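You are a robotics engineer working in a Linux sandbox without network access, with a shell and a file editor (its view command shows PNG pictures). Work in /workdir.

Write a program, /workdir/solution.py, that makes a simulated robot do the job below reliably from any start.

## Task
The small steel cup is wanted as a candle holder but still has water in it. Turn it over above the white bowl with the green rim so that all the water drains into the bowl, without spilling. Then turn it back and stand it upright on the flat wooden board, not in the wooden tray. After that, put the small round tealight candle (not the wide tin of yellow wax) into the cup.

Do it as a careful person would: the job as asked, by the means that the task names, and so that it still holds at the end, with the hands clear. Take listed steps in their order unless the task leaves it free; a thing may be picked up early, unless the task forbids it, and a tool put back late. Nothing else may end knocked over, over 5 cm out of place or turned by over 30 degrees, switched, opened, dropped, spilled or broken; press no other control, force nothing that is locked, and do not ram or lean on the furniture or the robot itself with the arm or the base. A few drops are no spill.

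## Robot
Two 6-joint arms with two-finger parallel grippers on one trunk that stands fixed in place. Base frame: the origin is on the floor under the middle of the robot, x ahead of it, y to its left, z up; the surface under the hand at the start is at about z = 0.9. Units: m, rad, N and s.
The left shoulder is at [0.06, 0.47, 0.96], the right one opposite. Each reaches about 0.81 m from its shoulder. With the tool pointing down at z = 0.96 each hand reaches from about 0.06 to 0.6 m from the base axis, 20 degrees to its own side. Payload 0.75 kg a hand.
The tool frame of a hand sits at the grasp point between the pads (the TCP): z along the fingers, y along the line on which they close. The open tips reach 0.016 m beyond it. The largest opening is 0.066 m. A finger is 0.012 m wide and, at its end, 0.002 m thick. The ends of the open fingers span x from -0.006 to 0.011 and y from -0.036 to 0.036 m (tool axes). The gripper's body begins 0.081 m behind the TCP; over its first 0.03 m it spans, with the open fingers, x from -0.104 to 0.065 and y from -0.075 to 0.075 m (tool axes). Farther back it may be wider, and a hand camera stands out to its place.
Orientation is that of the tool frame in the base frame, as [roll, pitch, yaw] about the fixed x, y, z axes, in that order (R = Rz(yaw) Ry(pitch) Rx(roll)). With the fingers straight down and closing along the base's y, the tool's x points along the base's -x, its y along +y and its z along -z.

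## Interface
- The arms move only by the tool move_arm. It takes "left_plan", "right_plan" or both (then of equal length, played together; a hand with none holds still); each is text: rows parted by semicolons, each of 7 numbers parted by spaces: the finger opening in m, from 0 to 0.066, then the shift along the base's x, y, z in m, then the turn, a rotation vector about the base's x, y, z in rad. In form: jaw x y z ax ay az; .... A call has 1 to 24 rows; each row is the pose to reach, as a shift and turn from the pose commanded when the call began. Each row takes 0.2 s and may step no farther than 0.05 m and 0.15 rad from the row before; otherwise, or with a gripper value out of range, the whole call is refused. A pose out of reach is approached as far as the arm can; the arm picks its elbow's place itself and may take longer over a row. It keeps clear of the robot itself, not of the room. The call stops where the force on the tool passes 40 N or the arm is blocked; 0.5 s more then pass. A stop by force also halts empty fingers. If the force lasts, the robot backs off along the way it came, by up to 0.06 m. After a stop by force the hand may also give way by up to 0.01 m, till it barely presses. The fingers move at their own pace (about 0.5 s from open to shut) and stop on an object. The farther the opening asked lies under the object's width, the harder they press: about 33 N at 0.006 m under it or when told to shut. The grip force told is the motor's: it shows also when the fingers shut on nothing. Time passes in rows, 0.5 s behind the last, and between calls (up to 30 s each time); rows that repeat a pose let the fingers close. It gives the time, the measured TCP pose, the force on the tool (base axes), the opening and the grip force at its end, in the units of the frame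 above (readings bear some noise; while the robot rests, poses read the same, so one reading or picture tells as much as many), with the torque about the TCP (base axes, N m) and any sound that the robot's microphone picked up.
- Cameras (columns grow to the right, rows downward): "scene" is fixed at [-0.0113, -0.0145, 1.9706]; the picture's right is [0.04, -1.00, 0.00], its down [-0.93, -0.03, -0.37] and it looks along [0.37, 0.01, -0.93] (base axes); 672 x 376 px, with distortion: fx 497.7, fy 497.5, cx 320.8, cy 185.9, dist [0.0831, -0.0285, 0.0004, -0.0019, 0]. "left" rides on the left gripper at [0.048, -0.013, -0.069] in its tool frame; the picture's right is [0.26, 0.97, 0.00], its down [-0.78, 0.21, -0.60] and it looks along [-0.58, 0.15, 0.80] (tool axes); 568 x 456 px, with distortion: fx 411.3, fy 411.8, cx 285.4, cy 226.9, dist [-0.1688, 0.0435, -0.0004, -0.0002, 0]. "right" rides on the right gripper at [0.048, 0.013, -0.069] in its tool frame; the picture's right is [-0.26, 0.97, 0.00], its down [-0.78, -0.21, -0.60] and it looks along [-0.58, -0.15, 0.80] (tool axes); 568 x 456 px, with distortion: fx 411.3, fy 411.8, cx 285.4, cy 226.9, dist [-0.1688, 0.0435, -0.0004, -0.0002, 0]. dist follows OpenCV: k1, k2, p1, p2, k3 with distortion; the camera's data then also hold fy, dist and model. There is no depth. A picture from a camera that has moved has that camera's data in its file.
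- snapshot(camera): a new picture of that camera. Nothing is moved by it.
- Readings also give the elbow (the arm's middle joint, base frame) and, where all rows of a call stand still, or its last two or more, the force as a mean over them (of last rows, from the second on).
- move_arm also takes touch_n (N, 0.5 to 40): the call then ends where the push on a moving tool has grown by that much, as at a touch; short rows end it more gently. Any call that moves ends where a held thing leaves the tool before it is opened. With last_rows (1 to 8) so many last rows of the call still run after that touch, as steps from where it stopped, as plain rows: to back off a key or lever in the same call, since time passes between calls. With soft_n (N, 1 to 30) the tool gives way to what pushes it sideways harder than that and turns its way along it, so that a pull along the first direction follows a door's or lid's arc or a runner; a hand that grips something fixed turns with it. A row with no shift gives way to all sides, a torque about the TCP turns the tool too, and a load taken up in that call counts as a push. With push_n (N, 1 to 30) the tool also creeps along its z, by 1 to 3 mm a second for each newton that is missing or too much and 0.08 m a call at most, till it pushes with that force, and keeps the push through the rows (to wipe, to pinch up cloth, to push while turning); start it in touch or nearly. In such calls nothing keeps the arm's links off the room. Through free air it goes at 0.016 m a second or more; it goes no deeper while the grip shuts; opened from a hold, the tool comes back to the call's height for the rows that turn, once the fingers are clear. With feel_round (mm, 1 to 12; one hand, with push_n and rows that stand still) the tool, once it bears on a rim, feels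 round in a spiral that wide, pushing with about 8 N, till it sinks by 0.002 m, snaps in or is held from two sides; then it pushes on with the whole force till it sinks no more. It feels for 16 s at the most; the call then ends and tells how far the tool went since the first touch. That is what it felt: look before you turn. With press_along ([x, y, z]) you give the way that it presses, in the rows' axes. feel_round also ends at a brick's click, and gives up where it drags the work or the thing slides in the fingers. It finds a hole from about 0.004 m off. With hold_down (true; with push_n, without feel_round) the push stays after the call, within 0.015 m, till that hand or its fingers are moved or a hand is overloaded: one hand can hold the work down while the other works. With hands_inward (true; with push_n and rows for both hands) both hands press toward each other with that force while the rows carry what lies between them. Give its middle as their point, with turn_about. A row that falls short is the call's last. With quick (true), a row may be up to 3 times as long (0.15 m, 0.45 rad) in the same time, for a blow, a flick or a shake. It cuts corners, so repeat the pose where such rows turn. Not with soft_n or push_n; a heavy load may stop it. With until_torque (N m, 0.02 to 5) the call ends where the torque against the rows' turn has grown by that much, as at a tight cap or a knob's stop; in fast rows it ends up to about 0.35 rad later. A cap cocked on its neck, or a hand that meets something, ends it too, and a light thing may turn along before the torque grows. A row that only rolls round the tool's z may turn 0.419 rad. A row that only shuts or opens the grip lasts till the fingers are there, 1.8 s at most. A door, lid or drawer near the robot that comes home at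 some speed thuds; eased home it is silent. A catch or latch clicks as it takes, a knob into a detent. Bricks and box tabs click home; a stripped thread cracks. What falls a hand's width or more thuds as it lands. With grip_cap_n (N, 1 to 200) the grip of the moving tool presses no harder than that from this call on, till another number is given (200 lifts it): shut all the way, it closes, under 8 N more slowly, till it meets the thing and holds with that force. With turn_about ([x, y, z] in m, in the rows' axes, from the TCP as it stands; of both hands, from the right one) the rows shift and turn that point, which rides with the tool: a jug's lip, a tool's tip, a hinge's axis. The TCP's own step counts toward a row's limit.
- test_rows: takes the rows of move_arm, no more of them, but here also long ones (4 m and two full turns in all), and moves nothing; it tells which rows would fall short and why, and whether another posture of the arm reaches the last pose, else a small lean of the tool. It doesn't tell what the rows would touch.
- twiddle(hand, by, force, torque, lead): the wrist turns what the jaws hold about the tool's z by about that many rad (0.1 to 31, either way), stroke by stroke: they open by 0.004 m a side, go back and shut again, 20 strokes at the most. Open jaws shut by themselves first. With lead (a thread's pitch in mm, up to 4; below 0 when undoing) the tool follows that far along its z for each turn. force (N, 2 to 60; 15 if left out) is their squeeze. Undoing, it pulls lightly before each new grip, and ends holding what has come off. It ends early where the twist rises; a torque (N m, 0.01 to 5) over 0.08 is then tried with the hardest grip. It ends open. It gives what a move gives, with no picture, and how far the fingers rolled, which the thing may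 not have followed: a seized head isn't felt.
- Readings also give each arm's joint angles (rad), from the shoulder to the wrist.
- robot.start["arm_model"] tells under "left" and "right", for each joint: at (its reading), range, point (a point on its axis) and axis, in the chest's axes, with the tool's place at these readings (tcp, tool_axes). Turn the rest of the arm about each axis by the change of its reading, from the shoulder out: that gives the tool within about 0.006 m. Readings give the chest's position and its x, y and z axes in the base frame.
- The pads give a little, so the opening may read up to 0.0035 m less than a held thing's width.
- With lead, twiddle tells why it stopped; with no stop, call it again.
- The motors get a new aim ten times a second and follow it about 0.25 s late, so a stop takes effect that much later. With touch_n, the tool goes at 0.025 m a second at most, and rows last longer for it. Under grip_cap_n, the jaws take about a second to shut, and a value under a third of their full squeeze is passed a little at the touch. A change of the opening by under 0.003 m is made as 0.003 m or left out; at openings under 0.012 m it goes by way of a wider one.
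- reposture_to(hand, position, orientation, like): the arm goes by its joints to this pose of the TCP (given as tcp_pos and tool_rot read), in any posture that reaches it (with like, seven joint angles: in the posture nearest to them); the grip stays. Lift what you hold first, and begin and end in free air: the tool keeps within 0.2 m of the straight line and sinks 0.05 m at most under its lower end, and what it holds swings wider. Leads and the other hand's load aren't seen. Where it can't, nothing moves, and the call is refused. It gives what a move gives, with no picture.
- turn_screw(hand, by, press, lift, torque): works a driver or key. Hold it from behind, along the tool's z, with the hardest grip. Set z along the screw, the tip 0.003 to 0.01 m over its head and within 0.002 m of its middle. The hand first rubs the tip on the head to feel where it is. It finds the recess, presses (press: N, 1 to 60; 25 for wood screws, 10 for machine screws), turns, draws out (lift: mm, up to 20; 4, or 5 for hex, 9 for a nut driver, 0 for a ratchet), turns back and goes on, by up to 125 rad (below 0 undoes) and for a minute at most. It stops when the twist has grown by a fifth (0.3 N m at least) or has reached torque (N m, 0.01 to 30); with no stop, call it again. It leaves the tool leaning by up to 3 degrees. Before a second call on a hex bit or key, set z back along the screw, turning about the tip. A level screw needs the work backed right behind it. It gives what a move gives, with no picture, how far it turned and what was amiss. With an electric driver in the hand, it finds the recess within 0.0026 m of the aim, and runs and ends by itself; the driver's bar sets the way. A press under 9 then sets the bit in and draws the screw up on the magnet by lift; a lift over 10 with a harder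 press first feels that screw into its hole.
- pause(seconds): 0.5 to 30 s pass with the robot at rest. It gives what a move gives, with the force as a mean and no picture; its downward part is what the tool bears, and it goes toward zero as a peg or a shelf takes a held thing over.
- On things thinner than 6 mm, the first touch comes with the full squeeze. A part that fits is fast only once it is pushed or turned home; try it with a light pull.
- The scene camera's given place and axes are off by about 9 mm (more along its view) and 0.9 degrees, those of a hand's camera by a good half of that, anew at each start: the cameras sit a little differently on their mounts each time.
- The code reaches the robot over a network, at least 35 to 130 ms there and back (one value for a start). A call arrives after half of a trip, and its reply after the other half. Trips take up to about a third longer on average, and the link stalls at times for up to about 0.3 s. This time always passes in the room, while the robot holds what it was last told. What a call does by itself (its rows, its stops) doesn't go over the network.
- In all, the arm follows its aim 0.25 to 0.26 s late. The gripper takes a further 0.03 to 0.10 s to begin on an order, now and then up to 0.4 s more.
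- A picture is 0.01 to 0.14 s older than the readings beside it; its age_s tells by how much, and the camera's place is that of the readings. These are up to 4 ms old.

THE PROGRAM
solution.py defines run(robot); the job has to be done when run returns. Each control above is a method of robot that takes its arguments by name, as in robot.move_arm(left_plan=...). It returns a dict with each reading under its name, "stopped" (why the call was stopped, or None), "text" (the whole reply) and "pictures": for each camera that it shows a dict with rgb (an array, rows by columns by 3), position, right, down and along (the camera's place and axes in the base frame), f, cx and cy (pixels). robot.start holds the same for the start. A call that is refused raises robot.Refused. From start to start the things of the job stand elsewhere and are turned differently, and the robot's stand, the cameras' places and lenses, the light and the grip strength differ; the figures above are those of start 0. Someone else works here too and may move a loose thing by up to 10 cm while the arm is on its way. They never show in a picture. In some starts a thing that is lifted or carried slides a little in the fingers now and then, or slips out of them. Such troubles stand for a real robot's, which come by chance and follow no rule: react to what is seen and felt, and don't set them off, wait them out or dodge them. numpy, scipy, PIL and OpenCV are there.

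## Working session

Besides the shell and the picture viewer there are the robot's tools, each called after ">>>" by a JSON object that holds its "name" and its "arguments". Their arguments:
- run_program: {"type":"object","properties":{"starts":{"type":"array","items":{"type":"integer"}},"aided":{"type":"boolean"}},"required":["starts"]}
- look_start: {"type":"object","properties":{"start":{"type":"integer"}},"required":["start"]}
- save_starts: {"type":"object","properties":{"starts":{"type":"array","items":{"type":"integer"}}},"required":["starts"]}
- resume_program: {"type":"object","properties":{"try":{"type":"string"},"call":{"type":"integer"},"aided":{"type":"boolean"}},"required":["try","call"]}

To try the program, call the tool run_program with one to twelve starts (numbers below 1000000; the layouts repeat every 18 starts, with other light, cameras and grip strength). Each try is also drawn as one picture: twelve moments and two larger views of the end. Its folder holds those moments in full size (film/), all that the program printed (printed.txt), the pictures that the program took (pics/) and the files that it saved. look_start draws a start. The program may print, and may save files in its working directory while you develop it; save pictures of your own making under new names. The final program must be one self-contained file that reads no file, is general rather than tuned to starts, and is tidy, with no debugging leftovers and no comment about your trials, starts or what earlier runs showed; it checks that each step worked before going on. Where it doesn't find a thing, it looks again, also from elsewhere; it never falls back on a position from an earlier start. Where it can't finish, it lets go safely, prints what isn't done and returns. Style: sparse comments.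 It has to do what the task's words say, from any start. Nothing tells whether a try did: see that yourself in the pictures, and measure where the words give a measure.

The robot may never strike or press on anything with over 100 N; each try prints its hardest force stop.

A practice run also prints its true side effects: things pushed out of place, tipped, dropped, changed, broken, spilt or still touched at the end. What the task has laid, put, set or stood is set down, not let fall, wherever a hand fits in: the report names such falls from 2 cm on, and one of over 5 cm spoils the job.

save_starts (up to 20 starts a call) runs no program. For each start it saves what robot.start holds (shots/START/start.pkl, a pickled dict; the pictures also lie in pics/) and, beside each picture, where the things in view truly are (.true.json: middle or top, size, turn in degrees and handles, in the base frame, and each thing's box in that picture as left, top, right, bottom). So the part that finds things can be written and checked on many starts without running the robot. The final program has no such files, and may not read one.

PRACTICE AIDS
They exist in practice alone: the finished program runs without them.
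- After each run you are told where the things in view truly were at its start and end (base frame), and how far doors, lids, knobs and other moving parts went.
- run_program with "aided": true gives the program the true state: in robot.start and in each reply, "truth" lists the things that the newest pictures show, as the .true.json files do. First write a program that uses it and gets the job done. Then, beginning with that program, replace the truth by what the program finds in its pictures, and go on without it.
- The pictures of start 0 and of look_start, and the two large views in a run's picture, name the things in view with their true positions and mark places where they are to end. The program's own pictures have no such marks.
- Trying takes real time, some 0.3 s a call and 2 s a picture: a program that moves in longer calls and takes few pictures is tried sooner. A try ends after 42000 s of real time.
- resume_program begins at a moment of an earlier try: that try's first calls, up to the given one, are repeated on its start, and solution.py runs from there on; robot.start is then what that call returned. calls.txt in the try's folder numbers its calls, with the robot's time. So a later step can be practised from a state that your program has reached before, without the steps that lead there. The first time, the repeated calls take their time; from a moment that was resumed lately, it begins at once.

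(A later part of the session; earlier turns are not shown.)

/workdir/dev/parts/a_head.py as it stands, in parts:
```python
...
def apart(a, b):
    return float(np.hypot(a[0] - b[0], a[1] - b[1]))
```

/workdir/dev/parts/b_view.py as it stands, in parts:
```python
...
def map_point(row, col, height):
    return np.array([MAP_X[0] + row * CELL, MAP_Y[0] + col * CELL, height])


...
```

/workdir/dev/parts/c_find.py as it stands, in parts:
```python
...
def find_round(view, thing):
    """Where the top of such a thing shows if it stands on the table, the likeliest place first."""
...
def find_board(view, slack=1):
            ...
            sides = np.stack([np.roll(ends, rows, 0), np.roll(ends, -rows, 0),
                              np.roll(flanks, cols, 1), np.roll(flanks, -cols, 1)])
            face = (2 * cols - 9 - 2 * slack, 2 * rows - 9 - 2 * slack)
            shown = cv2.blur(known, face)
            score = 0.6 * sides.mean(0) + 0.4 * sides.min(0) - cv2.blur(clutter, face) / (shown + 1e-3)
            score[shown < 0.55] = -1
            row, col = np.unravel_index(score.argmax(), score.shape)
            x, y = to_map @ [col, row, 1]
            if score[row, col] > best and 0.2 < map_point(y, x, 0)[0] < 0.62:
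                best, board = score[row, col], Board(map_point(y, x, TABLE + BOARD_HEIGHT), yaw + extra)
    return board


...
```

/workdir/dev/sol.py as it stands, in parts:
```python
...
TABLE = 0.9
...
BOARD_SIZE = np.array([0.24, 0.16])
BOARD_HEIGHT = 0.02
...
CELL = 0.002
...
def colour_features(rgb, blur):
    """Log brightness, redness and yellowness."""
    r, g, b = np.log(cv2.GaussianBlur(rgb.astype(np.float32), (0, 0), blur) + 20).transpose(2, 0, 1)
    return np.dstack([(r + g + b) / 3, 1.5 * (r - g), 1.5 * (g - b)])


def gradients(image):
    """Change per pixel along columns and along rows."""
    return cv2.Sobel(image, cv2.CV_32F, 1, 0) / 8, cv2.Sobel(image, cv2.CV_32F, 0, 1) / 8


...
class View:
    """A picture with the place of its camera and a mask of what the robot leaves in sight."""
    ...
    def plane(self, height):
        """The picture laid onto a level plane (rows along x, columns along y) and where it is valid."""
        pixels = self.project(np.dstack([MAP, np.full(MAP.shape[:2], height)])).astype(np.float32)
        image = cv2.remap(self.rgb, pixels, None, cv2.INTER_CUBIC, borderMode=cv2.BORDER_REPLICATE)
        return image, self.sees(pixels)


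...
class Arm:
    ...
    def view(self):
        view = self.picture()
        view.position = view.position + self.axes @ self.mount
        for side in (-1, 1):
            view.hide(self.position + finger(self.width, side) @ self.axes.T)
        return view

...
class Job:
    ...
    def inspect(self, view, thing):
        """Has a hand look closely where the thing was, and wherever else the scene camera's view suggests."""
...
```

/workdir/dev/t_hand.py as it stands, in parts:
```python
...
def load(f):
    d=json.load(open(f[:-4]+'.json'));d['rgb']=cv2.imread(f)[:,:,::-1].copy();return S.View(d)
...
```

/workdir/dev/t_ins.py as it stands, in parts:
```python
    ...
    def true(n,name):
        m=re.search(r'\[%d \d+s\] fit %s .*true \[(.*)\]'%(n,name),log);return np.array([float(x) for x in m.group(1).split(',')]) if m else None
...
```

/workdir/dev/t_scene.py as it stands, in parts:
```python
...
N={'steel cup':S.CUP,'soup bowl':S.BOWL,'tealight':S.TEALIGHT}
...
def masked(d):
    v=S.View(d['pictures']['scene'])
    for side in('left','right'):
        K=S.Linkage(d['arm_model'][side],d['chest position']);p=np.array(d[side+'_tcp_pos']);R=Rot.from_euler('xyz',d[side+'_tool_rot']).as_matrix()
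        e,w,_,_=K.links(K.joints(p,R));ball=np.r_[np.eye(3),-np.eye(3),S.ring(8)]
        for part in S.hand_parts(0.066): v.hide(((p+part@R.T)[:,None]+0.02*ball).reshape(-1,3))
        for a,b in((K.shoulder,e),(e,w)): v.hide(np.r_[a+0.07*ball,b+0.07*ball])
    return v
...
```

View /workdir/runs/034_start38/film.png

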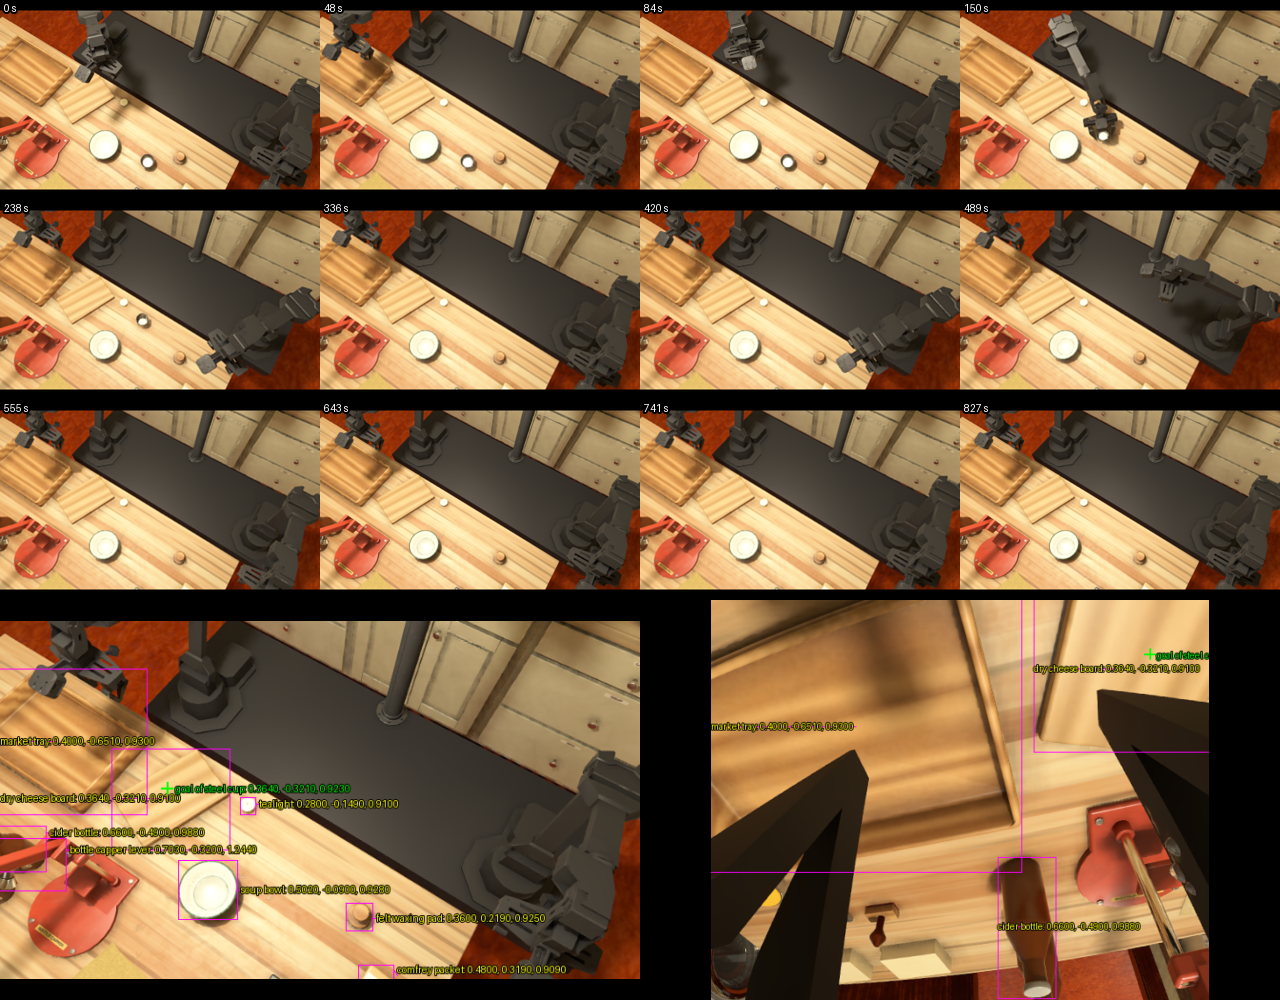

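```bash
cd /workdir/runs/034_start38; cmp /workdir/solution.py /workdir/dev/sol.py && echo same; cut -c1-90 calls.txt | sed -n 1,75p; ls pics | head -50
```

```text
same
1 1.2 s move_arm
2 4.2 s move_arm
3 4.3 s snapshot
4 4.6 s snapshot
5 4.8 s snapshot
6 5.8 s snapshot
7 11.7 s move_arm
8 11.8 s snapshot
9 15.5 s move_arm
10 15.6 s snapshot
11 20.2 s move_arm
12 20.4 s snapshot
13 25.9 s move_arm
14 26.0 s snapshot
15 29.2 s move_arm
16 32.4 s move_arm
17 32.5 s snapshot
18 37.1 s move_arm
19 37.2 s snapshot
20 42.3 s move_arm
21 42.4 s snapshot
22 48.2 s move_arm
23 48.4 s snapshot
24 51.6 s move_arm
25 53.0 s pause
26 53.1 s snapshot
27 53.4 s snapshot
28 53.6 s snapshot
29 54.4 s snapshot
30 59.6 s move_arm
31 59.7 s snapshot
32 63.8 s move_arm
33 63.9 s snapshot
34 69.0 s move_arm
35 69.1 s snapshot
36 75.1 s move_arm
37 75.2 s snapshot
38 78.7 s move_arm
39 81.7 s move_arm
40 81.9 s snapshot
41 84.3 s snapshot
42 84.5 s snapshot
43 90.9 s move_arm
44 95.0 s move_arm
45 95.1 s snapshot
46 97.0 s move_arm
47 97.9 s move_arm
48 98.0 s snapshot
49 100.8 s move_arm
50 100.9 s snapshot
51 102.4 s move_arm
52 103.2 s move_arm
53 104.8 s move_arm
54 105.7 s move_arm
55 107.2 s move_arm
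56 109.0 s move_arm
57 109.1 s snapshot
58 114.4 s move_arm
59 114.5 s snapshot
60 117.8 s move_arm
61 118.0 s snapshot
62 119.5 s move_arm
63 120.3 s move_arm
64 121.1 s move_arm
65 122.0 s move_arm
66 122.8 s move_arm
67 123.6 s move_arm
68 124.4 s move_arm
69 125.5 s move_arm
70 128.3 s move_arm
71 128.4 s snapshot
72 133.6 s move_arm
73 138.6 s move_arm
74 138.7 s snapshot
75 140.5 s move_arm
000_left.json
000_left.png
000_right.json
000_right.png
000_scene.json
000_scene.png
003_left.json
003_left.png
004_right.json
004_right.png
005_scene.json
005_scene.png
006_scene.json
006_scene.png
009_left.json
009_left.png
011_left.json
011_left.png
014_left.json
014_left.png
017_left.json
017_left.png
021_right.json
021_right.png
023_right.json
023_right.png
026_right.json
026_right.png
029_right.json
029_right.png
032_left.json
032_left.png
033_right.json
033_right.png
035_scene.json
035_scene.png
036_scene.json
036_scene.png
039_left.json
039_left.png
041_left.json
041_left.png
044_left.json
044_left.png
047_left.json
047_left.png
051_right.json
051_right.png
052_scene.json
052_scene.png
```

```bash
cd /workdir/dev; cat t_board.py | head -40; cat /workdir/runs/034_start38/pics/005_scene.json | head -c 600; python3 - <<'EOF'
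import cv2, numpy as np
d='/workdir/runs/034_start38/pics/'
a=cv2.imread(d+'005_scene.png'); b=cv2.imread(d+'000_scene.png')
cv2.imwrite('/tmp/m0.png', cv2.resize(a,None,fx=2,fy=2,interpolation=cv2.INTER_CUBIC))
EOF
```

```text
from t_scene import *
import inspect,re
src=inspect.getsource(S.find_board).replace("def find_board","def fb").replace("best, board = 0.28, None","best, board = 0.28, None; out=[]").replace("            if score[row, col] > best:","            out.append((score[row,col],map_point(y,x,0.92),yaw+extra,sides[:,row,col],shown[row,col]))\n            if score[row, col] > best:").replace("return board","return out")
exec(src,S.__dict__)
for s in range(38):
    d=pickle.load(open(f'/workdir/shots/{s}/start.pkl','rb'));T={t['name']:t for t in json.load(open(f'/workdir/shots/{s}/pics/000_scene.true.json'))['things']}
    v=masked(d);o=S.fb(v);c=T['dry cheese board']['centre']
    t=max([x for x in o if S.apart(x[1],c)<0.04],key=lambda x:x[0],default=None);f=max([x for x in o if S.apart(x[1],c)>=0.04],key=lambda x:x[0])
    print(s,None if t is None else (round(float(t[0]),2),round(float(t[4]),2)),round(float(f[0]),2),f[1][:2],end=" | ")
{"position": [0.6036, 0.244, 2.0286], "right": [-0.5429, 0.8398, 0.0], "down": [0.7704, 0.4981, -0.3981], "along": [-0.3343, -0.2161, -0.9174], "f": 509.6, "cx": 320.8, "cy": 185.9, "fy": 509.4, "dist": [0.0831, -0.0285, 0.0004, -0.0019, 0], "model": "radial", "age_s": 0.108}
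```

View /tmp/m0.png

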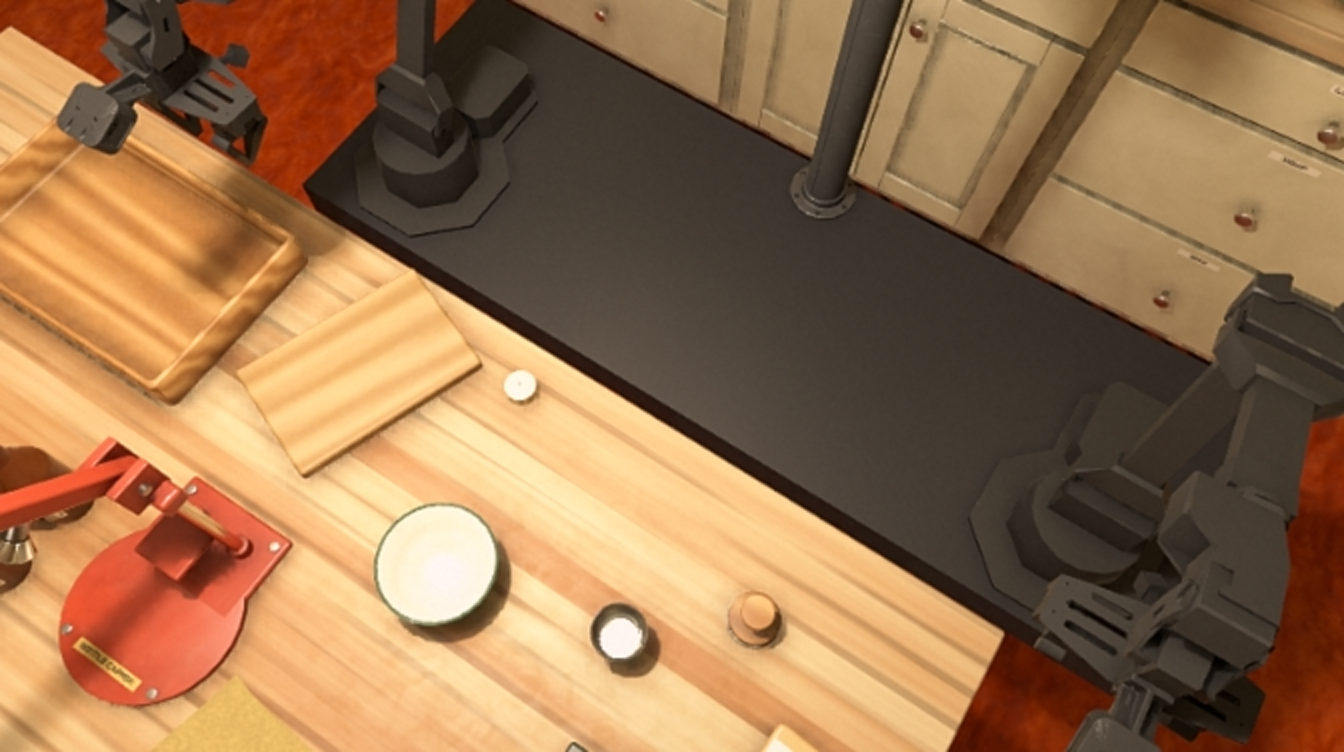

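```bash
cd /workdir/dev; cat t_scene.py
```

```text
import sol as S,pickle,json,numpy as np,time,glob,cv2,sys
from scipy.spatial.transform import Rotation as Rot
np.set_printoptions(precision=2,suppress=True,linewidth=200)
N={'steel cup':S.CUP,'soup bowl':S.BOWL,'tealight':S.TEALIGHT}
ims=[]
def masked(d):
    v=S.View(d['pictures']['scene'])
    for side in('left','right'):
        K=S.Linkage(d['arm_model'][side],d['chest position']);p=np.array(d[side+'_tcp_pos']);R=Rot.from_euler('xyz',d[side+'_tool_rot']).as_matrix()
        e,w,_,_=K.links(K.joints(p,R));ball=np.r_[np.eye(3),-np.eye(3),S.ring(8)]
        for part in S.hand_parts(0.066): v.hide(((p+part@R.T)[:,None]+0.02*ball).reshape(-1,3))
        for a,b in((K.shoulder,e),(e,w)): v.hide(np.r_[a+0.07*ball,b+0.07*ball])
    return v
if __name__=='__main__':
  for s in sorted(int(f.split('/')[-1]) for f in glob.glob('/workdir/shots/*')):
    d=pickle.load(open(f'/workdir/shots/{s}/start.pkl','rb'));T={t['name']:t for t in json.load(open(f'/workdir/shots/{s}/pics/000_scene.true.json'))['things']}
    v=masked(d);line=f'{s}:'
    for n,th in N.items():
        F=S.find_round(v,th)
        line+=f' {th.name} '+','.join(str(round(S.apart(p,T[n]['centre'])*1000)) if n in T else '?' for p in F)
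    print(line,end=' | ' if s%2==0 else '\n')
    bare,th,tall=S.find_clutter(v);im=v.plane(0.92)[0][:,:,::-1].copy()
    im[~bare&~th]//=3;im[th]=im[th]//2+np.uint8([120,0,0]);im[tall]=im[tall]//2+np.uint8([0,120,0])
    im=im[::-1,::-1].copy();cv2.putText(im,str(s),(4,20),0,0.7,(255,255,255),2);ims.append(cv2.resize(im,None,fx=0.7,fy=0.7,interpolation=cv2.INTER_AREA))
  cv2.imwrite('/tmp/m0.png',np.vstack([np.hstack(ims[16+4*i:20+4*i]) for i in range(5)]))
```

>>> {"name": "save_starts", "arguments": {"starts": [38,200,201,202,203,204,205,206,207,208,209,210,211,212,213,214,215,216,217,218]}}

```text
shots/38: start.pkl, pics/000_scene.true.json, pics/000_right.true.json, pics/000_left.true.json
shots/200: start.pkl, pics/000_scene.true.json, pics/000_right.true.json, pics/000_left.true.json
shots/201: start.pkl, pics/000_scene.true.json, pics/000_right.true.json, pics/000_left.true.json
shots/202: start.pkl, pics/000_scene.true.json, pics/000_right.true.json, pics/000_left.true.json
shots/203: start.pkl, pics/000_scene.true.json, pics/000_right.true.json, pics/000_left.true.json
shots/204: start.pkl, pics/000_scene.true.json, pics/000_right.true.json, pics/000_left.true.json
shots/205: start.pkl, pics/000_scene.true.json, pics/000_right.true.json, pics/000_left.true.json
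shots/206: start.pkl, pics/000_scene.true.json, pics/000_right.true.json, pics/000_left.true.json
shots/207: start.pkl, pics/000_scene.true.json, pics/000_right.true.json, pics/000_left.true.json
shots/208: start.pkl, pics/000_scene.true.json, pics/000_right.true.json, pics/000_left.true.json
shots/209: start.pkl, pics/000_scene.true.json, pics/000_right.true.json, pics/000_left.true.json
shots/210: start.pkl, pics/000_scene.true.json, pics/000_right.true.json, pics/000_left.true.json
shots/211: start.pkl, pics/000_scene.true.json, pics/000_right.true.json, pics/000_left.true.json
shots/212: start.pkl, pics/000_scene.true.json, pics/000_right.true.json, pics/000_left.true.json
shots/213: start.pkl, pics/000_scene.true.json, pics/000_right.true.json, pics/000_left.true.json
shots/214: start.pkl, pics/000_scene.true.json, pics/000_right.true.json, pics/000_left.true.json
shots/215: start.pkl, pics/000_scene.true.json, pics/000_right.true.json, pics/000_left.true.json
shots/216: start.pkl, pics/000_scene.true.json, pics/000_right.true.json, pics/000_left.true.json
shots/217: start.pkl, pics/000_scene.true.json, pics/000_right.true.json, pics/000_left.true.json
shots/218: start.pkl, pics/000_scene.true.json, pics/000_right.true.json, pics/000_left.true.json
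```

>>> {"name": "save_starts", "arguments": {"starts": [219,220,221,222,223,224,225,226,227,228,229,230,231,232,233,234,235,236,237,238]}}

```text
shots/219: start.pkl, pics/000_scene.true.json, pics/000_right.true.json, pics/000_left.true.json
shots/220: start.pkl, pics/000_scene.true.json, pics/000_right.true.json, pics/000_left.true.json
shots/221: start.pkl, pics/000_scene.true.json, pics/000_right.true.json, pics/000_left.true.json
shots/222: start.pkl, pics/000_scene.true.json, pics/000_right.true.json, pics/000_left.true.json
shots/223: start.pkl, pics/000_scene.true.json, pics/000_right.true.json, pics/000_left.true.json
shots/224: start.pkl, pics/000_scene.true.json, pics/000_right.true.json, pics/000_left.true.json
shots/225: start.pkl, pics/000_scene.true.json, pics/000_right.true.json, pics/000_left.true.json
shots/226: start.pkl, pics/000_scene.true.json, pics/000_right.true.json, pics/000_left.true.json
shots/227: start.pkl, pics/000_scene.true.json, pics/000_right.true.json, pics/000_left.true.json
shots/228: start.pkl, pics/000_scene.true.json, pics/000_right.true.json, pics/000_left.true.json
shots/229: start.pkl, pics/000_scene.true.json, pics/000_right.true.json, pics/000_left.true.json
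shots/230: start.pkl, pics/000_scene.true.json, pics/000_right.true.json, pics/000_left.true.json
shots/231: start.pkl, pics/000_scene.true.json, pics/000_right.true.json, pics/000_left.true.json
shots/232: start.pkl, pics/000_scene.true.json, pics/000_right.true.json, pics/000_left.true.json
shots/233: start.pkl, pics/000_scene.true.json, pics/000_right.true.json, pics/000_left.true.json
shots/234: start.pkl, pics/000_scene.true.json, pics/000_right.true.json, pics/000_left.true.json
shots/235: start.pkl, pics/000_scene.true.json, pics/000_right.true.json, pics/000_left.true.json
shots/236: start.pkl, pics/000_scene.true.json, pics/000_right.true.json, pics/000_left.true.json
shots/237: start.pkl, pics/000_scene.true.json, pics/000_right.true.json, pics/000_left.true.json
shots/238: start.pkl, pics/000_scene.true.json, pics/000_right.true.json, pics/000_left.true.json
```

>>> {"name": "save_starts", "arguments": {"starts": [239,240,241,242,243,244,245,246,247,248,249,250,251,252,253,254,255,256,257,258]}}

```text
shots/239: start.pkl, pics/000_scene.true.json, pics/000_right.true.json, pics/000_left.true.json
shots/240: start.pkl, pics/000_scene.true.json, pics/000_right.true.json, pics/000_left.true.json
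shots/241: start.pkl, pics/000_scene.true.json, pics/000_right.true.json, pics/000_left.true.json
shots/242: start.pkl, pics/000_scene.true.json, pics/000_right.true.json, pics/000_left.true.json
shots/243: start.pkl, pics/000_scene.true.json, pics/000_right.true.json, pics/000_left.true.json
shots/244: start.pkl, pics/000_scene.true.json, pics/000_right.true.json, pics/000_left.true.json
shots/245: start.pkl, pics/000_scene.true.json, pics/000_right.true.json, pics/000_left.true.json
shots/246: start.pkl, pics/000_scene.true.json, pics/000_right.true.json, pics/000_left.true.json
shots/247: start.pkl, pics/000_scene.true.json, pics/000_right.true.json, pics/000_left.true.json
shots/248: start.pkl, pics/000_scene.true.json, pics/000_right.true.json, pics/000_left.true.json
shots/249: start.pkl, pics/000_scene.true.json, pics/000_right.true.json, pics/000_left.true.json
shots/250: start.pkl, pics/000_scene.true.json, pics/000_right.true.json, pics/000_left.true.json
shots/251: start.pkl, pics/000_scene.true.json, pics/000_right.true.json, pics/000_left.true.json
shots/252: start.pkl, pics/000_scene.true.json, pics/000_right.true.json, pics/000_left.true.json
shots/253: start.pkl, pics/000_scene.true.json, pics/000_right.true.json, pics/000_left.true.json
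shots/254: start.pkl, pics/000_scene.true.json, pics/000_right.true.json, pics/000_left.true.json
shots/255: start.pkl, pics/000_scene.true.json, pics/000_right.true.json, pics/000_left.true.json
shots/256: start.pkl, pics/000_scene.true.json, pics/000_right.true.json, pics/000_left.true.json
shots/257: start.pkl, pics/000_scene.true.json, pics/000_right.true.json, pics/000_left.true.json
shots/258: start.pkl, pics/000_scene.true.json, pics/000_right.true.json, pics/000_left.true.json
```

>>> {"name": "save_starts", "arguments": {"starts": [259,260,261,262,263,264,265,266,267,268,269,270,271,272,273,274,275,276,277,278]}}

```text
shots/259: start.pkl, pics/000_scene.true.json, pics/000_right.true.json, pics/000_left.true.json
shots/260: start.pkl, pics/000_scene.true.json, pics/000_right.true.json, pics/000_left.true.json
shots/261: start.pkl, pics/000_scene.true.json, pics/000_right.true.json, pics/000_left.true.json
shots/262: start.pkl, pics/000_scene.true.json, pics/000_right.true.json, pics/000_left.true.json
shots/263: start.pkl, pics/000_scene.true.json, pics/000_right.true.json, pics/000_left.true.json
shots/264: start.pkl, pics/000_scene.true.json, pics/000_right.true.json, pics/000_left.true.json
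shots/265: start.pkl, pics/000_scene.true.json, pics/000_right.true.json, pics/000_left.true.json
shots/266: start.pkl, pics/000_scene.true.json, pics/000_right.true.json, pics/000_left.true.json
shots/267: start.pkl, pics/000_scene.true.json, pics/000_right.true.json, pics/000_left.true.json
shots/268: start.pkl, pics/000_scene.true.json, pics/000_right.true.json, pics/000_left.true.json
shots/269: start.pkl, pics/000_scene.true.json, pics/000_right.true.json, pics/000_left.true.json
shots/270: start.pkl, pics/000_scene.true.json, pics/000_right.true.json, pics/000_left.true.json
shots/271: start.pkl, pics/000_scene.true.json, pics/000_right.true.json, pics/000_left.true.json
shots/272: start.pkl, pics/000_scene.true.json, pics/000_right.true.json, pics/000_left.true.json
shots/273: start.pkl, pics/000_scene.true.json, pics/000_right.true.json, pics/000_left.true.json
shots/274: start.pkl, pics/000_scene.true.json, pics/000_right.true.json, pics/000_left.true.json
shots/275: start.pkl, pics/000_scene.true.json, pics/000_right.true.json, pics/000_left.true.json
shots/276: start.pkl, pics/000_scene.true.json, pics/000_right.true.json, pics/000_left.true.json
shots/277: start.pkl, pics/000_scene.true.json, pics/000_right.true.json, pics/000_left.true.json
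shots/278: start.pkl, pics/000_scene.true.json, pics/000_right.true.json, pics/000_left.true.json
```

```bash
cd /workdir/dev; nproc; cat > t_b2.py <<'EOF'
from t_scene import *
import inspect,re
from multiprocessing import Pool
cv2.setNumThreads(1)
src=inspect.getsource(S.find_board).replace("def find_board","def fb").replace("best, board = 0.28, None","best, board = 0.28, None; out=[]").replace("            if score[row, col] > best and","            out.append((score[row,col],map_point(y,x,0.92),yaw+extra,sides[:,row,col],shown[row,col]))\n            if score[row, col] > best and").replace("return board","return out")
exec(src,S.__dict__)
def one(s):
    d=pickle.load(open(f'/workdir/shots/{s}/start.pkl','rb'));T={t['name']:t for t in json.load(open(f'/workdir/shots/{s}/pics/000_scene.true.json'))['things']}
    v=masked(d);o=[x for x in S.fb(v) if 0.2<x[1][0]<0.62];c=T['dry cheese board']['centre']
    t=max([x for x in o if S.apart(x[1],c)<0.04],key=lambda x:x[0],default=None);f=max([x for x in o if S.apart(x[1],c)>=0.04],key=lambda x:x[0],default=(0,[0,0]))
    r=''
    for n,th in N.items():
        F=S.find_round(v,th); e=[round(S.apart(p,T[n]['centre'])*1000) if n in T else -1 for p in F]
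        if len(e)!=1 or not 0<=e[0]<45: r+=f' {th.name}{e}'
    return s,t,f,r
if __name__=='__main__':
  ss=sorted(int(f.split('/')[-1]) for f in glob.glob('/workdir/shots/*'))
  R=Pool(4).map(one,ss)
  for s,t,f,r in R:
    if t is None or t[0]<0.4 or f[0]>0.2 or r: print(s,s%18,None if t is None else (round(float(t[0]),2),t[3],round(float(t[4]),2)),round(float(f[0]),2),f[1][:2],r)
  print(np.sort([t[0] for s,t,f,r in R if t])[::6])
EOF
time python3 t_b2.py
```

```text
Shell command timed out.
Tool interaction exceeded 880.0 seconds.
```

```bash

```

```text
(no output)
```

```bash
cd /workdir/dev; nproc; pgrep -af t_b2.py; ls /workdir/shots | wc -l; ls -la t_b2.py; cmp ../solution.py sol.py && echo same
```

```text
2
118
-rw-r--r-- 1 agent agent 1501 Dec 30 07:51 t_b2.py
same
```

```bash
cd /workdir/dev; sed -i 's/R=Pool(4).map(one,ss)/R=[one(s) for s in ss]/; /^from multiprocessing/d; /setNumThreads/d' t_b2.py; time timeout 500 python3 t_b2.py
```

```text
0 0 (0.49, array([0.86, 0.65, 0.76, 0.78], dtype=float32), 1.0) 0.13 [ 0.48 -0.16]  cup[7, 29]
1 1 (0.44, array([0.7 , 0.81, 0.72, 0.75], dtype=float32), 1.0) 0.0 [0, 0]  tealight[9, 209]
2 2 (0.39, array([0.62, 0.86, 0.77, 0.68], dtype=float32), 0.79) 0.19 [ 0.43 -0.15]  tealight[32, 300]
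3 3 (0.52, array([0.82, 0.66, 0.8 , 0.66], dtype=float32), 1.0) 0.03 [0.32 0.19]  cup[23, 47]
4 4 (0.46, array([0.86, 0.8 , 0.65, 0.73], dtype=float32), 1.0) 0.0 [0, 0]  tealight[17, 314]
6 6 (0.54, array([0.78, 0.73, 0.75, 0.69], dtype=float32), 1.0) 0.14 [ 0.41 -0.29]  tealight[15, 222]
7 7 (0.53, array([0.84, 0.64, 0.69, 0.76], dtype=float32), 1.0) 0.1 [ 0.42 -0.14]  cup[]
8 8 None 0.12 [ 0.6  -0.02]  tealight[212, 14]
9 9 (0.35, array([0.75, 0.77, 0.84, 0.74], dtype=float32), 1.0) 0.02 [0.35 0.29]  tealight[4, 73]
11 11 (0.44, array([0.69, 0.83, 0.71, 0.7 ], dtype=float32), 1.0) 0.22 [0.52 0.37]  tealight[11, 122]
13 13 (0.42, array([0.67, 0.73, 0.73, 0.6 ], dtype=float32), 1.0) 0.19 [0.59 0.27]  tealight[34, 306]
14 14 (0.42, array([0.62, 0.67, 0.67, 0.71], dtype=float32), 1.0) 0.19 [0.58 0.58]  tealight[16, 340]
15 15 (0.48, array([0.74, 0.71, 0.77, 0.68], dtype=float32), 1.0) 0.13 [ 0.45 -0.26]  tealight[7, 188]
16 16 None 0.09 [0.6  0.16] 
17 17 (0.56, array([0.89, 0.72, 0.72, 0.76], dtype=float32), 1.0) 0.0 [0, 0]  tealight[10, 429]
18 0 (0.5, array([0.66, 0.79, 0.8 , 0.72], dtype=float32), 1.0) 0.03 [0.36 0.26]  tealight[22, 195]
19 1 (0.54, array([0.8 , 0.77, 0.67, 0.85], dtype=float32), 1.0) 0.03 [0.31 0.31]  cup[]
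20 2 None 0.22 [0.58 0.37]  cup[20, 25] tealight[333, 21]
21 3 (0.55, array([0.72, 0.71, 0.68, 0.7 ], dtype=float32), 1.0) 0.14 [0.55 0.56]  tealight[7, 292]
22 4 (0.48, array([0.85, 0.84, 0.67, 0.79], dtype=float32), 1.0) 0.0 [0, 0]  tealight[27, 340]
23 5 (0.51, array([0.81, 0.66, 0.78, 0.71], dtype=float32), 1.0) 0.0 [0, 0]  tealight[8, 244]
24 6 (0.44, array([0.73, 0.81, 0.74, 0.68], dtype=float32), 1.0) 0.0 [0, 0]  cup[9, 305] tealight[7, 244]
25 7 (0.49, array([0.7 , 0.8 , 0.73, 0.71], dtype=float32), 1.0) 0.07 [0.39 0.01]  tealight[5, 116]
26 8 (0.4, array([0.8 , 0.82, 0.62, 0.81], dtype=float32), 0.95) 0.13 [0.56 0.47]  tealight[224, 12]
27 9 (0.52, array([0.73, 0.74, 0.81, 0.71], dtype=float32), 1.0) 0.1 [ 0.34 -0.19]  tealight[4, 79]
28 10 (0.55, array([0.71, 0.82, 0.74, 0.76], dtype=float32), 1.0) 0.13 [0.49 0.03]  cup[10, 900]
29 11 (0.62, array([0.78, 0.71, 0.73, 0.86], dtype=float32), 1.0) 0.16 [0.34 0.28]  cup[22, 8] tealight[21, 138]
30 12 (0.53, array([0.83, 0.69, 0.68, 0.88], dtype=float32), 1.0) 0.11 [0.59 0.22]  tealight[2, 203]
31 13 (0.5, array([0.69, 0.79, 0.68, 0.68], dtype=float32), 1.0) 0.25 [0.57 0.57]  cup[]
32 14 (0.58, array([0.77, 0.69, 0.73, 0.78], dtype=float32), 1.0) 0.1 [ 0.42 -0.18]  tealight[20, 360]
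33 15 (0.49, array([0.7 , 0.73, 0.7 , 0.65], dtype=float32), 1.0) 0.22 [0.56 0.5 ]  tealight[17, 191, 451]
34 16 (0.41, array([0.55, 0.85, 0.73, 0.76], dtype=float32), 0.66) 0.07 [0.33 0.17]  tealight[9, 195]
35 17 (0.51, array([0.88, 0.65, 0.66, 0.74], dtype=float32), 1.0) 0.0 [0, 0]  tealight[18, 440]
36 0 (0.38, array([0.61, 0.76, 0.74, 0.69], dtype=float32), 1.0) 0.0 [0, 0]  tealight[10, 210]
37 1 (0.44, array([0.63, 0.81, 0.81, 0.7 ], dtype=float32), 1.0) 0.14 [0.61 0.05]  tealight[24, 207]
38 2 (0.28, array([0.56, 0.87, 0.7 , 0.71], dtype=float32), 0.89) 0.14 [ 0.5  -0.14] 
200 2 (0.23, array([0.66, 0.75, 0.68, 0.2 ], dtype=float32), 0.63) 0.15 [ 0.36 -0.38]  tealight[316]
201 3 (0.51, array([0.82, 0.68, 0.68, 0.73], dtype=float32), 1.0) 0.04 [ 0.46 -0.12]  tealight[11, 298]
202 4 (0.34, array([0.86, 0.65, 0.68, 0.74], dtype=float32), 1.0) 0.15 [0.57 0.53]  tealight[324, 10]
203 5 (0.4, array([0.9 , 0.85, 0.75, 0.76], dtype=float32), 1.0) 0.12 [ 0.34 -0.26]  cup[13, 221] tealight[14, 255]
204 6 (0.44, array([0.75, 0.77, 0.68, 0.82], dtype=float32), 1.0) 0.05 [ 0.51 -0.14]  tealight[219, 13]
205 7 (0.46, array([0.86, 0.59, 0.77, 0.6 ], dtype=float32), 1.0) 0.09 [ 0.43 -0.16]  cup[19, 26] tealight[16, 120]
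206 8 (0.24, array([0.78, 0.82, 0.56, 0.84], dtype=float32), 0.95) 0.1 [ 0.61 -0.  ]  tealight[228, 14]
209 11 (0.52, array([0.71, 0.73, 0.75, 0.7 ], dtype=float32), 1.0) 0.08 [0.55 0.55]  cup[7, 295] tealight[7, 109]
211 13 (0.52, array([0.86, 0.7 , 0.69, 0.82], dtype=float32), 1.0) 0.1 [0.62 0.27]  cup[27, 10]
212 14 (0.54, array([0.7 , 0.75, 0.79, 0.73], dtype=float32), 1.0) 0.05 [ 0.42 -0.17]  tealight[24, 357]
213 15 (0.38, array([0.69, 0.78, 0.78, 0.65], dtype=float32), 1.0) 0.21 [0.56 0.52]  tealight[8, 199]
214 16 (0.52, array([0.69, 0.7 , 0.68, 0.85], dtype=float32), 1.0) 0.23 [0.57 0.54]  tealight[223, 21]
215 17 (0.45, array([0.89, 0.7 , 0.71, 0.79], dtype=float32), 1.0) 0.1 [ 0.42 -0.09]  cup[13, 338] tealight[409, 10]
216 0 (0.37, array([0.7 , 0.72, 0.74, 0.84], dtype=float32), 1.0) 0.11 [ 0.47 -0.25]  tealight[20, 206]
217 1 (0.52, array([0.65, 0.82, 0.68, 0.79], dtype=float32), 1.0) 0.0 [0, 0]  tealight[215, 12]
218 2 None 0.12 [0.28 0.07]  bowl[] tealight[304]
219 3 (0.4, array([0.85, 0.62, 0.71, 0.72], dtype=float32), 1.0) 0.03 [0.58 0.25]  cup[]
220 4 (0.51, array([0.83, 0.69, 0.69, 0.79], dtype=float32), 1.0) 0.22 [0.56 0.55]  tealight[335, 5]
221 5 (0.51, array([0.89, 0.8 , 0.65, 0.69], dtype=float32), 1.0) 0.0 [0, 0]  tealight[14, 227]
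222 6 (0.58, array([0.82, 0.74, 0.67, 0.82], dtype=float32), 1.0) 0.08 [ 0.35 -0.21]  cup[29, 44] tealight[26, 242]
224 8 (0.35, array([0.61, 0.82, 0.61, 0.81], dtype=float32), 0.83) 0.16 [0.57 0.45]  tealight[212, 3]
225 9 (0.45, array([0.69, 0.79, 0.75, 0.72], dtype=float32), 1.0) 0.09 [ 0.34 -0.16]  tealight[27, 47]
226 10 (0.55, array([0.83, 0.62, 0.82, 0.72], dtype=float32), 1.0) 0.05 [0.59 0.07]  tealight[14, 180]
227 11 (0.57, array([0.71, 0.67, 0.72, 0.69], dtype=float32), 1.0) 0.1 [0.57 0.01]  tealight[20, 91]
229 13 (0.47, array([0.75, 0.75, 0.75, 0.67], dtype=float32), 1.0) 0.18 [0.59 0.24]  tealight[9, 284]
230 14 (0.58, array([0.73, 0.73, 0.74, 0.77], dtype=float32), 1.0) 0.07 [ 0.48 -0.13]  tealight[20, 374]
231 15 (0.46, array([0.8 , 0.68, 0.62, 0.83], dtype=float32), 1.0) 0.28 [0.62 0.03]  tealight[4, 199]
232 16 (0.32, array([0.67, 0.8 , 0.79, 0.65], dtype=float32), 0.98) 0.16 [0.57 0.48]  tealight[187, 19]
233 17 (0.36, array([0.88, 0.63, 0.75, 0.7 ], dtype=float32), 1.0) 0.13 [0.47 0.17]  tealight[15, 434]
234 0 (0.37, array([0.79, 0.66, 0.71, 0.84], dtype=float32), 1.0) 0.2 [ 0.5  -0.03]  cup[] tealight[10, 202]
235 1 (0.54, array([0.72, 0.72, 0.78, 0.74], dtype=float32), 1.0) 0.12 [ 0.37 -0.21]  tealight[6, 214]
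236 2 None 0.13 [ 0.47 -0.16]  tealight[11, 307]
237 3 (0.54, array([0.76, 0.71, 0.72, 0.73], dtype=float32), 1.0) 0.07 [ 0.37 -0.42]  tealight[3, 299]
238 4 (0.47, array([0.84, 0.67, 0.64, 0.84], dtype=float32), 1.0) 0.17 [ 0.35 -0.32]  tealight[322, 21]
239 5 (0.44, array([0.87, 0.82, 0.75, 0.74], dtype=float32), 1.0) 0.14 [ 0.29 -0.26]  cup[9, 207] tealight[9, 238]
240 6 (0.36, array([0.73, 0.78, 0.78, 0.66], dtype=float32), 1.0) 0.0 [0, 0]  tealight[14, 236]
241 7 (0.49, array([0.78, 0.69, 0.65, 0.68], dtype=float32), 1.0) 0.07 [ 0.35 -0.24]  tealight[4, 120]
242 8 (0.21, array([0.56, 0.78, 0.56, 0.65], dtype=float32), 0.67) 0.13 [ 0.62 -0.02]  tealight[208, 9]
243 9 (0.6, array([0.74, 0.74, 0.76, 0.75], dtype=float32), 1.0) 0.12 [ 0.34 -0.21]  tealight[8, 67]
244 10 (0.59, array([0.75, 0.72, 0.82, 0.71], dtype=float32), 1.0) 0.0 [0, 0]  tealight[7, 196]
245 11 (0.45, array([0.76, 0.65, 0.79, 0.74], dtype=float32), 1.0) 0.0 [0, 0]  tealight[17, 130]
246 12 (0.47, array([0.71, 0.79, 0.68, 0.83], dtype=float32), 1.0) 0.17 [0.58 0.54]  tealight[21, 176]
248 14 (0.52, array([0.65, 0.81, 0.76, 0.71], dtype=float32), 1.0) 0.0 [0, 0]  tealight[40, 395]
249 15 (0.52, array([0.75, 0.72, 0.65, 0.87], dtype=float32), 1.0) 0.23 [0.58 0.51]  tealight[9, 194]
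250 16 (0.41, array([0.73, 0.8 , 0.81, 0.61], dtype=float32), 0.87) 0.21 [0.62 0.49]  tealight[183, 22]
251 17 (0.49, array([0.87, 0.66, 0.67, 0.76], dtype=float32), 1.0) 0.0 [0, 0]  tealight[426, 24]
253 1 (0.56, array([0.74, 0.75, 0.7 , 0.81], dtype=float32), 1.0) 0.0 [0, 0]  cup[] tealight[9, 216]
254 2 (0.25, array([0.56, 0.84, 0.65, 0.5 ], dtype=float32), 0.88) 0.13 [ 0.46 -0.15] 
256 4 (0.42, array([0.86, 0.78, 0.75, 0.68], dtype=float32), 1.0) 0.14 [ 0.33 -0.31]  tealight[4, 336]
258 6 (0.56, array([0.78, 0.71, 0.71, 0.68], dtype=float32), 1.0) 0.0 [0, 0]  tealight[19, 266]
259 7 (0.48, array([0.7 , 0.79, 0.74, 0.73], dtype=float32), 1.0) 0.08 [0.38 0.02]  tealight[2, 119]
260 8 None 0.23 [0.58 0.47] 
261 9 (0.54, array([0.71, 0.76, 0.74, 0.7 ], dtype=float32), 1.0) 0.0 [0, 0]  tealight[11, 67]
262 10 (0.36, array([0.81, 0.55, 0.72, 0.59], dtype=float32), 1.0) 0.14 [ 0.37 -0.2 ]  tealight[13, 189]
263 11 (0.4, array([0.78, 0.74, 0.84, 0.78], dtype=float32), 1.0) 0.05 [0.47 0.38]  tealight[16, 109]
264 12 (0.47, array([0.82, 0.69, 0.67, 0.86], dtype=float32), 1.0) 0.22 [0.58 0.22]  tealight[9, 212]
266 14 (0.52, array([0.66, 0.64, 0.79, 0.69], dtype=float32), 1.0) 0.0 [0, 0]  tealight[5, 350]
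267 15 (0.46, array([0.7 , 0.74, 0.73, 0.61], dtype=float32), 1.0) 0.16 [0.61 0.  ]  tealight[20, 173]
268 16 (0.42, array([0.64, 0.72, 0.72, 0.86], dtype=float32), 1.0) 0.24 [0.59 0.53]  cup[18, 22]
269 17 (0.48, array([0.88, 0.66, 0.71, 0.77], dtype=float32), 1.0) 0.16 [0.5  0.44]  cup[8, 16] tealight[8, 430]
270 0 (0.29, array([0.6 , 0.82, 0.75, 0.75], dtype=float32), 1.0) 0.19 [ 0.45 -0.03]  tealight[206, 10]
271 1 (0.53, array([0.71, 0.74, 0.84, 0.68], dtype=float32), 1.0) 0.05 [0.6  0.22]  tealight[10, 207, 217]
272 2 (0.4, array([0.57, 0.85, 0.71, 0.71], dtype=float32), 0.62) 0.16 [ 0.45 -0.15] 
273 3 (0.58, array([0.75, 0.73, 0.75, 0.73], dtype=float32), 1.0) 0.05 [ 0.46 -0.16]  tealight[15, 307]
274 4 (0.45, array([0.85, 0.65, 0.65, 0.8 ], dtype=float32), 1.0) 0.22 [0.57 0.56] 
275 5 (0.53, array([0.8 , 0.77, 0.69, 0.69], dtype=float32), 1.0) 0.0 [0, 0]  cup[9, 215] tealight[8, 237]
276 6 (0.54, array([0.7 , 0.76, 0.68, 0.7 ], dtype=float32), 1.0) 0.0 [0, 0]  tealight[251, 13]
277 7 (0.48, array([0.69, 0.76, 0.68, 0.65], dtype=float32), 1.0) 0.09 [ 0.34 -0.24]  tealight[12, 116]
278 8 None 0.19 [0.59 0.45]  cup[14, 288] tealight[208, 10]
[0.21 0.32 0.36 0.4  0.41 0.44 0.45 0.46 0.47 0.48 0.49 0.51 0.51 0.52 0.53 0.54 0.55 0.57 0.59]
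real	4m54.839s
user	5m41.284s
sys	0m14.379s
```

```bash
cd /workdir/dev; cat > t_b3.py <<'EOF'
from t_scene import *
from sol import *
import os
def cands(view, slack):
    image, valid = view.plane(TABLE + BOARD_HEIGHT)
    features = colour_features(image, 0.7)
    by_col, by_row = gradients(features)
    inner = cv2.erode(valid.astype(np.uint8), np.ones((5, 5), np.uint8)).astype(np.float32)
    half = (BOARD_SIZE / 2 / CELL).round().astype(int)
    side = int(np.hypot(*inner.shape)) // 2 * 2
    out=[]
    for yaw in np.radians(np.arange(0, 90, 2.0)):
        c, s = np.cos(yaw), np.sin(yaw)
        first, second = by_row * c + by_col * s, by_col * c - by_row * s
        n1,n2=np.linalg.norm(first,axis=-1),np.linalg.norm(second,axis=-1)
        to_map = np.array([[c, s, 0], [-s, c, 0]])
        to_map[:, 2] = np.array(inner.shape[::-1]) / 2 - to_map[:, :2] @ [side / 2, side / 2]
        W=lambda *l: cv2.split(cv2.warpAffine(np.dstack(l).astype(np.float32), to_map, (side, side), flags=cv2.INTER_LINEAR | cv2.WARP_INVERSE_MAP))
        n1,n2,known=W(n1*inner,n2*inner,inner)
        e=lambda d:np.maximum(d,0)/(np.maximum(d,0)+0.02)
        across_rows = cv2.dilate(e(n1-n2), np.ones((2 * slack + 1, 1), np.uint8)) * known
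        across_cols = cv2.dilate(e(n2-n1), np.ones((1, 2 * slack + 1), np.uint8)) * known
        for (rows, cols), extra,al,ac in ((half, 0,n1,n2), (half[::-1], np.pi / 2,n2,n1)):
            wide, tall = (2 * cols - 5, 1), (1, 2 * rows - 5)
            kw,kt=cv2.blur(known, wide),cv2.blur(known, tall)
            ends = (cv2.blur(across_rows, wide) + 0.02) / (kw + 0.1)
            flanks = (cv2.blur(across_cols, tall) + 0.02) / (kt + 0.1)
            sides = np.stack([np.roll(ends, rows, 0), np.roll(ends, -rows, 0), np.roll(flanks, cols, 1), np.roll(flanks, -cols, 1)])
            face = (2 * cols - 9 - 2 * slack, 2 * rows - 9 - 2 * slack)
            shown = cv2.blur(known, face)
            score = 0.6 * sides.mean(0) + 0.4 * sides.min(0) - 0.7*cv2.blur(np.clip(al/0.04,0,1)**2, face) / (shown + 1e-3)
            score[shown < 0.55] = -1
            for k in range(3):
                row, col = np.unravel_index(score.argmax(), score.shape)
                if score[row,col]<0.1: break
                x, y = to_map @ [col, row, 1]
                sl=np.s_[max(row-face[1]//2,0):row+face[1]//2+1,max(col-face[0]//2,0):col+face[0]//2+1]
                m=known[sl]>0.99;A,C=al[sl][m],ac[sl][m]
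                f=lambda v:[np.mean(np.clip(v/t,0,1)**2) for t in (0.02,0.04,0.06,0.1)]
                out.append(np.r_[map_point(y,x,0)[:2],yaw+extra,shown[row,col],sides[:,row,col],f(A),f(C),f(np.hypot(A,C))])
                score[max(row-20,0):row+20,max(col-20,0):col+20]=-1
    return np.array(out).reshape(-1,20)
def load(f,fixed):
    j=json.load(open(f[:-4]+'.json'));j['rgb']=cv2.imread(f)[:,:,::-1].copy();return View(j,fixed)
if __name__=='__main__':
  R={}
  if sys.argv[1]=='s':
    for s in sorted(int(f.split('/')[-1]) for f in glob.glob('/workdir/shots/*')):
        d=pickle.load(open(f'/workdir/shots/{s}/start.pkl','rb'));T={t['name']:t for t in json.load(open(f'/workdir/shots/{s}/pics/000_scene.true.json'))['things']}
        R[s]=(T['dry cheese board']['centre'],cands(masked(d),1))
  else:
    for f in sorted(glob.glob('/workdir/runs/034_start38/pics/*.png'))[:75]:
        fx='scene' in f;v=load(f,fx)
        R[os.path.basename(f)]=([0.364,-0.321],cands(v,1 if fx else 3))
  pickle.dump(R,open(f'/tmp/b3_{sys.argv[1]}.pkl','wb'))
EOF
(OMP_NUM_THREADS=1 timeout 540 python3 t_b3.py s > /tmp/s.out 2>&1 &) ; OMP_NUM_THREADS=1 timeout 540 python3 t_b3.py h; while pgrep -f "t_b3.py s" >/dev/null && [ $SECONDS -lt 550 ]; do sleep 3; done; cat /tmp/s.out; ls -la /tmp/b3_*
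```

```text
-rw-r--r-- 1 agent agent 3123697 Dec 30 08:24 /tmp/b3_h.pkl
```

```bash
cd /workdir/dev; pgrep -af t_b3; ls -la /tmp/b3_*; cat /tmp/s.out; cat > t_b4.py <<'EOF'
import pickle,numpy as np,sys
np.set_printoptions(precision=2,suppress=True,linewidth=200)
R=pickle.load(open(f'/tmp/b3_{sys.argv[1]}.pkl','rb'))
def ev(name,fn,show=False):
    T=[];F=[]
    for k,(c,o) in R.items():
        o=o[(o[:,0]>0.2)&(o[:,0]<0.62)]
        if not len(o): continue
        s=fn(o);d=np.hypot(o[:,0]-c[0],o[:,1]-c[1])
        t=s[d<0.035].max(initial=-1);f=s[d>0.06].max(initial=-1)
        if t>-1 and o[d<0.035][s[d<0.035].argmax(),3]>0.8: T.append(t)
        F.append(f)
        if show and (f>show or -1<t<show+.1): print(k,round(t,2),round(f,2),o[d>0.06][s[d>0.06].argmax()][:8] if f>-1 else '')
    print(name,'true',len(T),np.sort(T)[:5],np.median(T).round(2),'false',np.sort(F)[::-1][:5])
E=lambda o:0.6*o[:,4:8].mean(1)+0.4*o[:,4:8].min(1)
ev('old',lambda o:E(o)-o[:,17])
ev('al.04',lambda o:E(o)-o[:,9])
ev('al.02*.5',lambda o:E(o)-.5*o[:,8])
ev('al.04+ac.1',lambda o:E(o)-o[:,9]-o[:,15])
ev('al.04+.5ac.1',lambda o:E(o)-o[:,9]-.5*o[:,15])
ev('2al.06+ac.1',lambda o:E(o)-2*o[:,10]-o[:,15])
ev('al.06',lambda o:E(o)-o[:,10])
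ev('all.06',lambda o:E(o)-o[:,18])
ev('all.1',lambda o:E(o)-o[:,19])
ev('2al.1',lambda o:E(o)-2*o[:,11])
EOF
python3 t_b4.py h
```

```text
-rw-r--r-- 1 agent agent 3123697 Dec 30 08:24 /tmp/b3_h.pkl
-rw-r--r-- 1 agent agent 5001993 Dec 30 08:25 /tmp/b3_s.pkl
old true 20 [-0.04  0.    0.14  0.14  0.15] 0.28 false [0.33 0.27 0.27 0.27 0.27]
al.04 true 22 [0.13 0.17 0.18 0.34 0.42] 0.64 false [0.48 0.48 0.46 0.45 0.45]
al.02*.5 true 22 [0.11 0.16 0.27 0.35 0.41] 0.64 false [0.47 0.47 0.47 0.47 0.47]
al.04+ac.1 true 20 [-0.01  0.03  0.27  0.35  0.53] 0.58 false [0.38 0.36 0.35 0.33 0.31]
al.04+.5ac.1 true 21 [0.06 0.11 0.3  0.38 0.39] 0.62 false [0.41 0.4  0.4  0.39 0.39]
2al.06+ac.1 true 20 [-0.1  -0.09  0.24  0.35  0.52] 0.59 false [0.38 0.31 0.31 0.31 0.31]
al.06 true 22 [0.19 0.22 0.24 0.35 0.44] 0.65 false [0.49 0.49 0.49 0.48 0.48]
all.06 true 21 [0.08 0.13 0.26 0.27 0.28] 0.48 false [0.39 0.39 0.39 0.37 0.37]
all.1 true 21 [0.18 0.24 0.32 0.39 0.39] 0.59 false [0.5  0.5  0.48 0.46 0.45]
2al.1 true 22 [0.14 0.17 0.19 0.32 0.45] 0.66 false [0.48 0.48 0.46 0.45 0.45]
```

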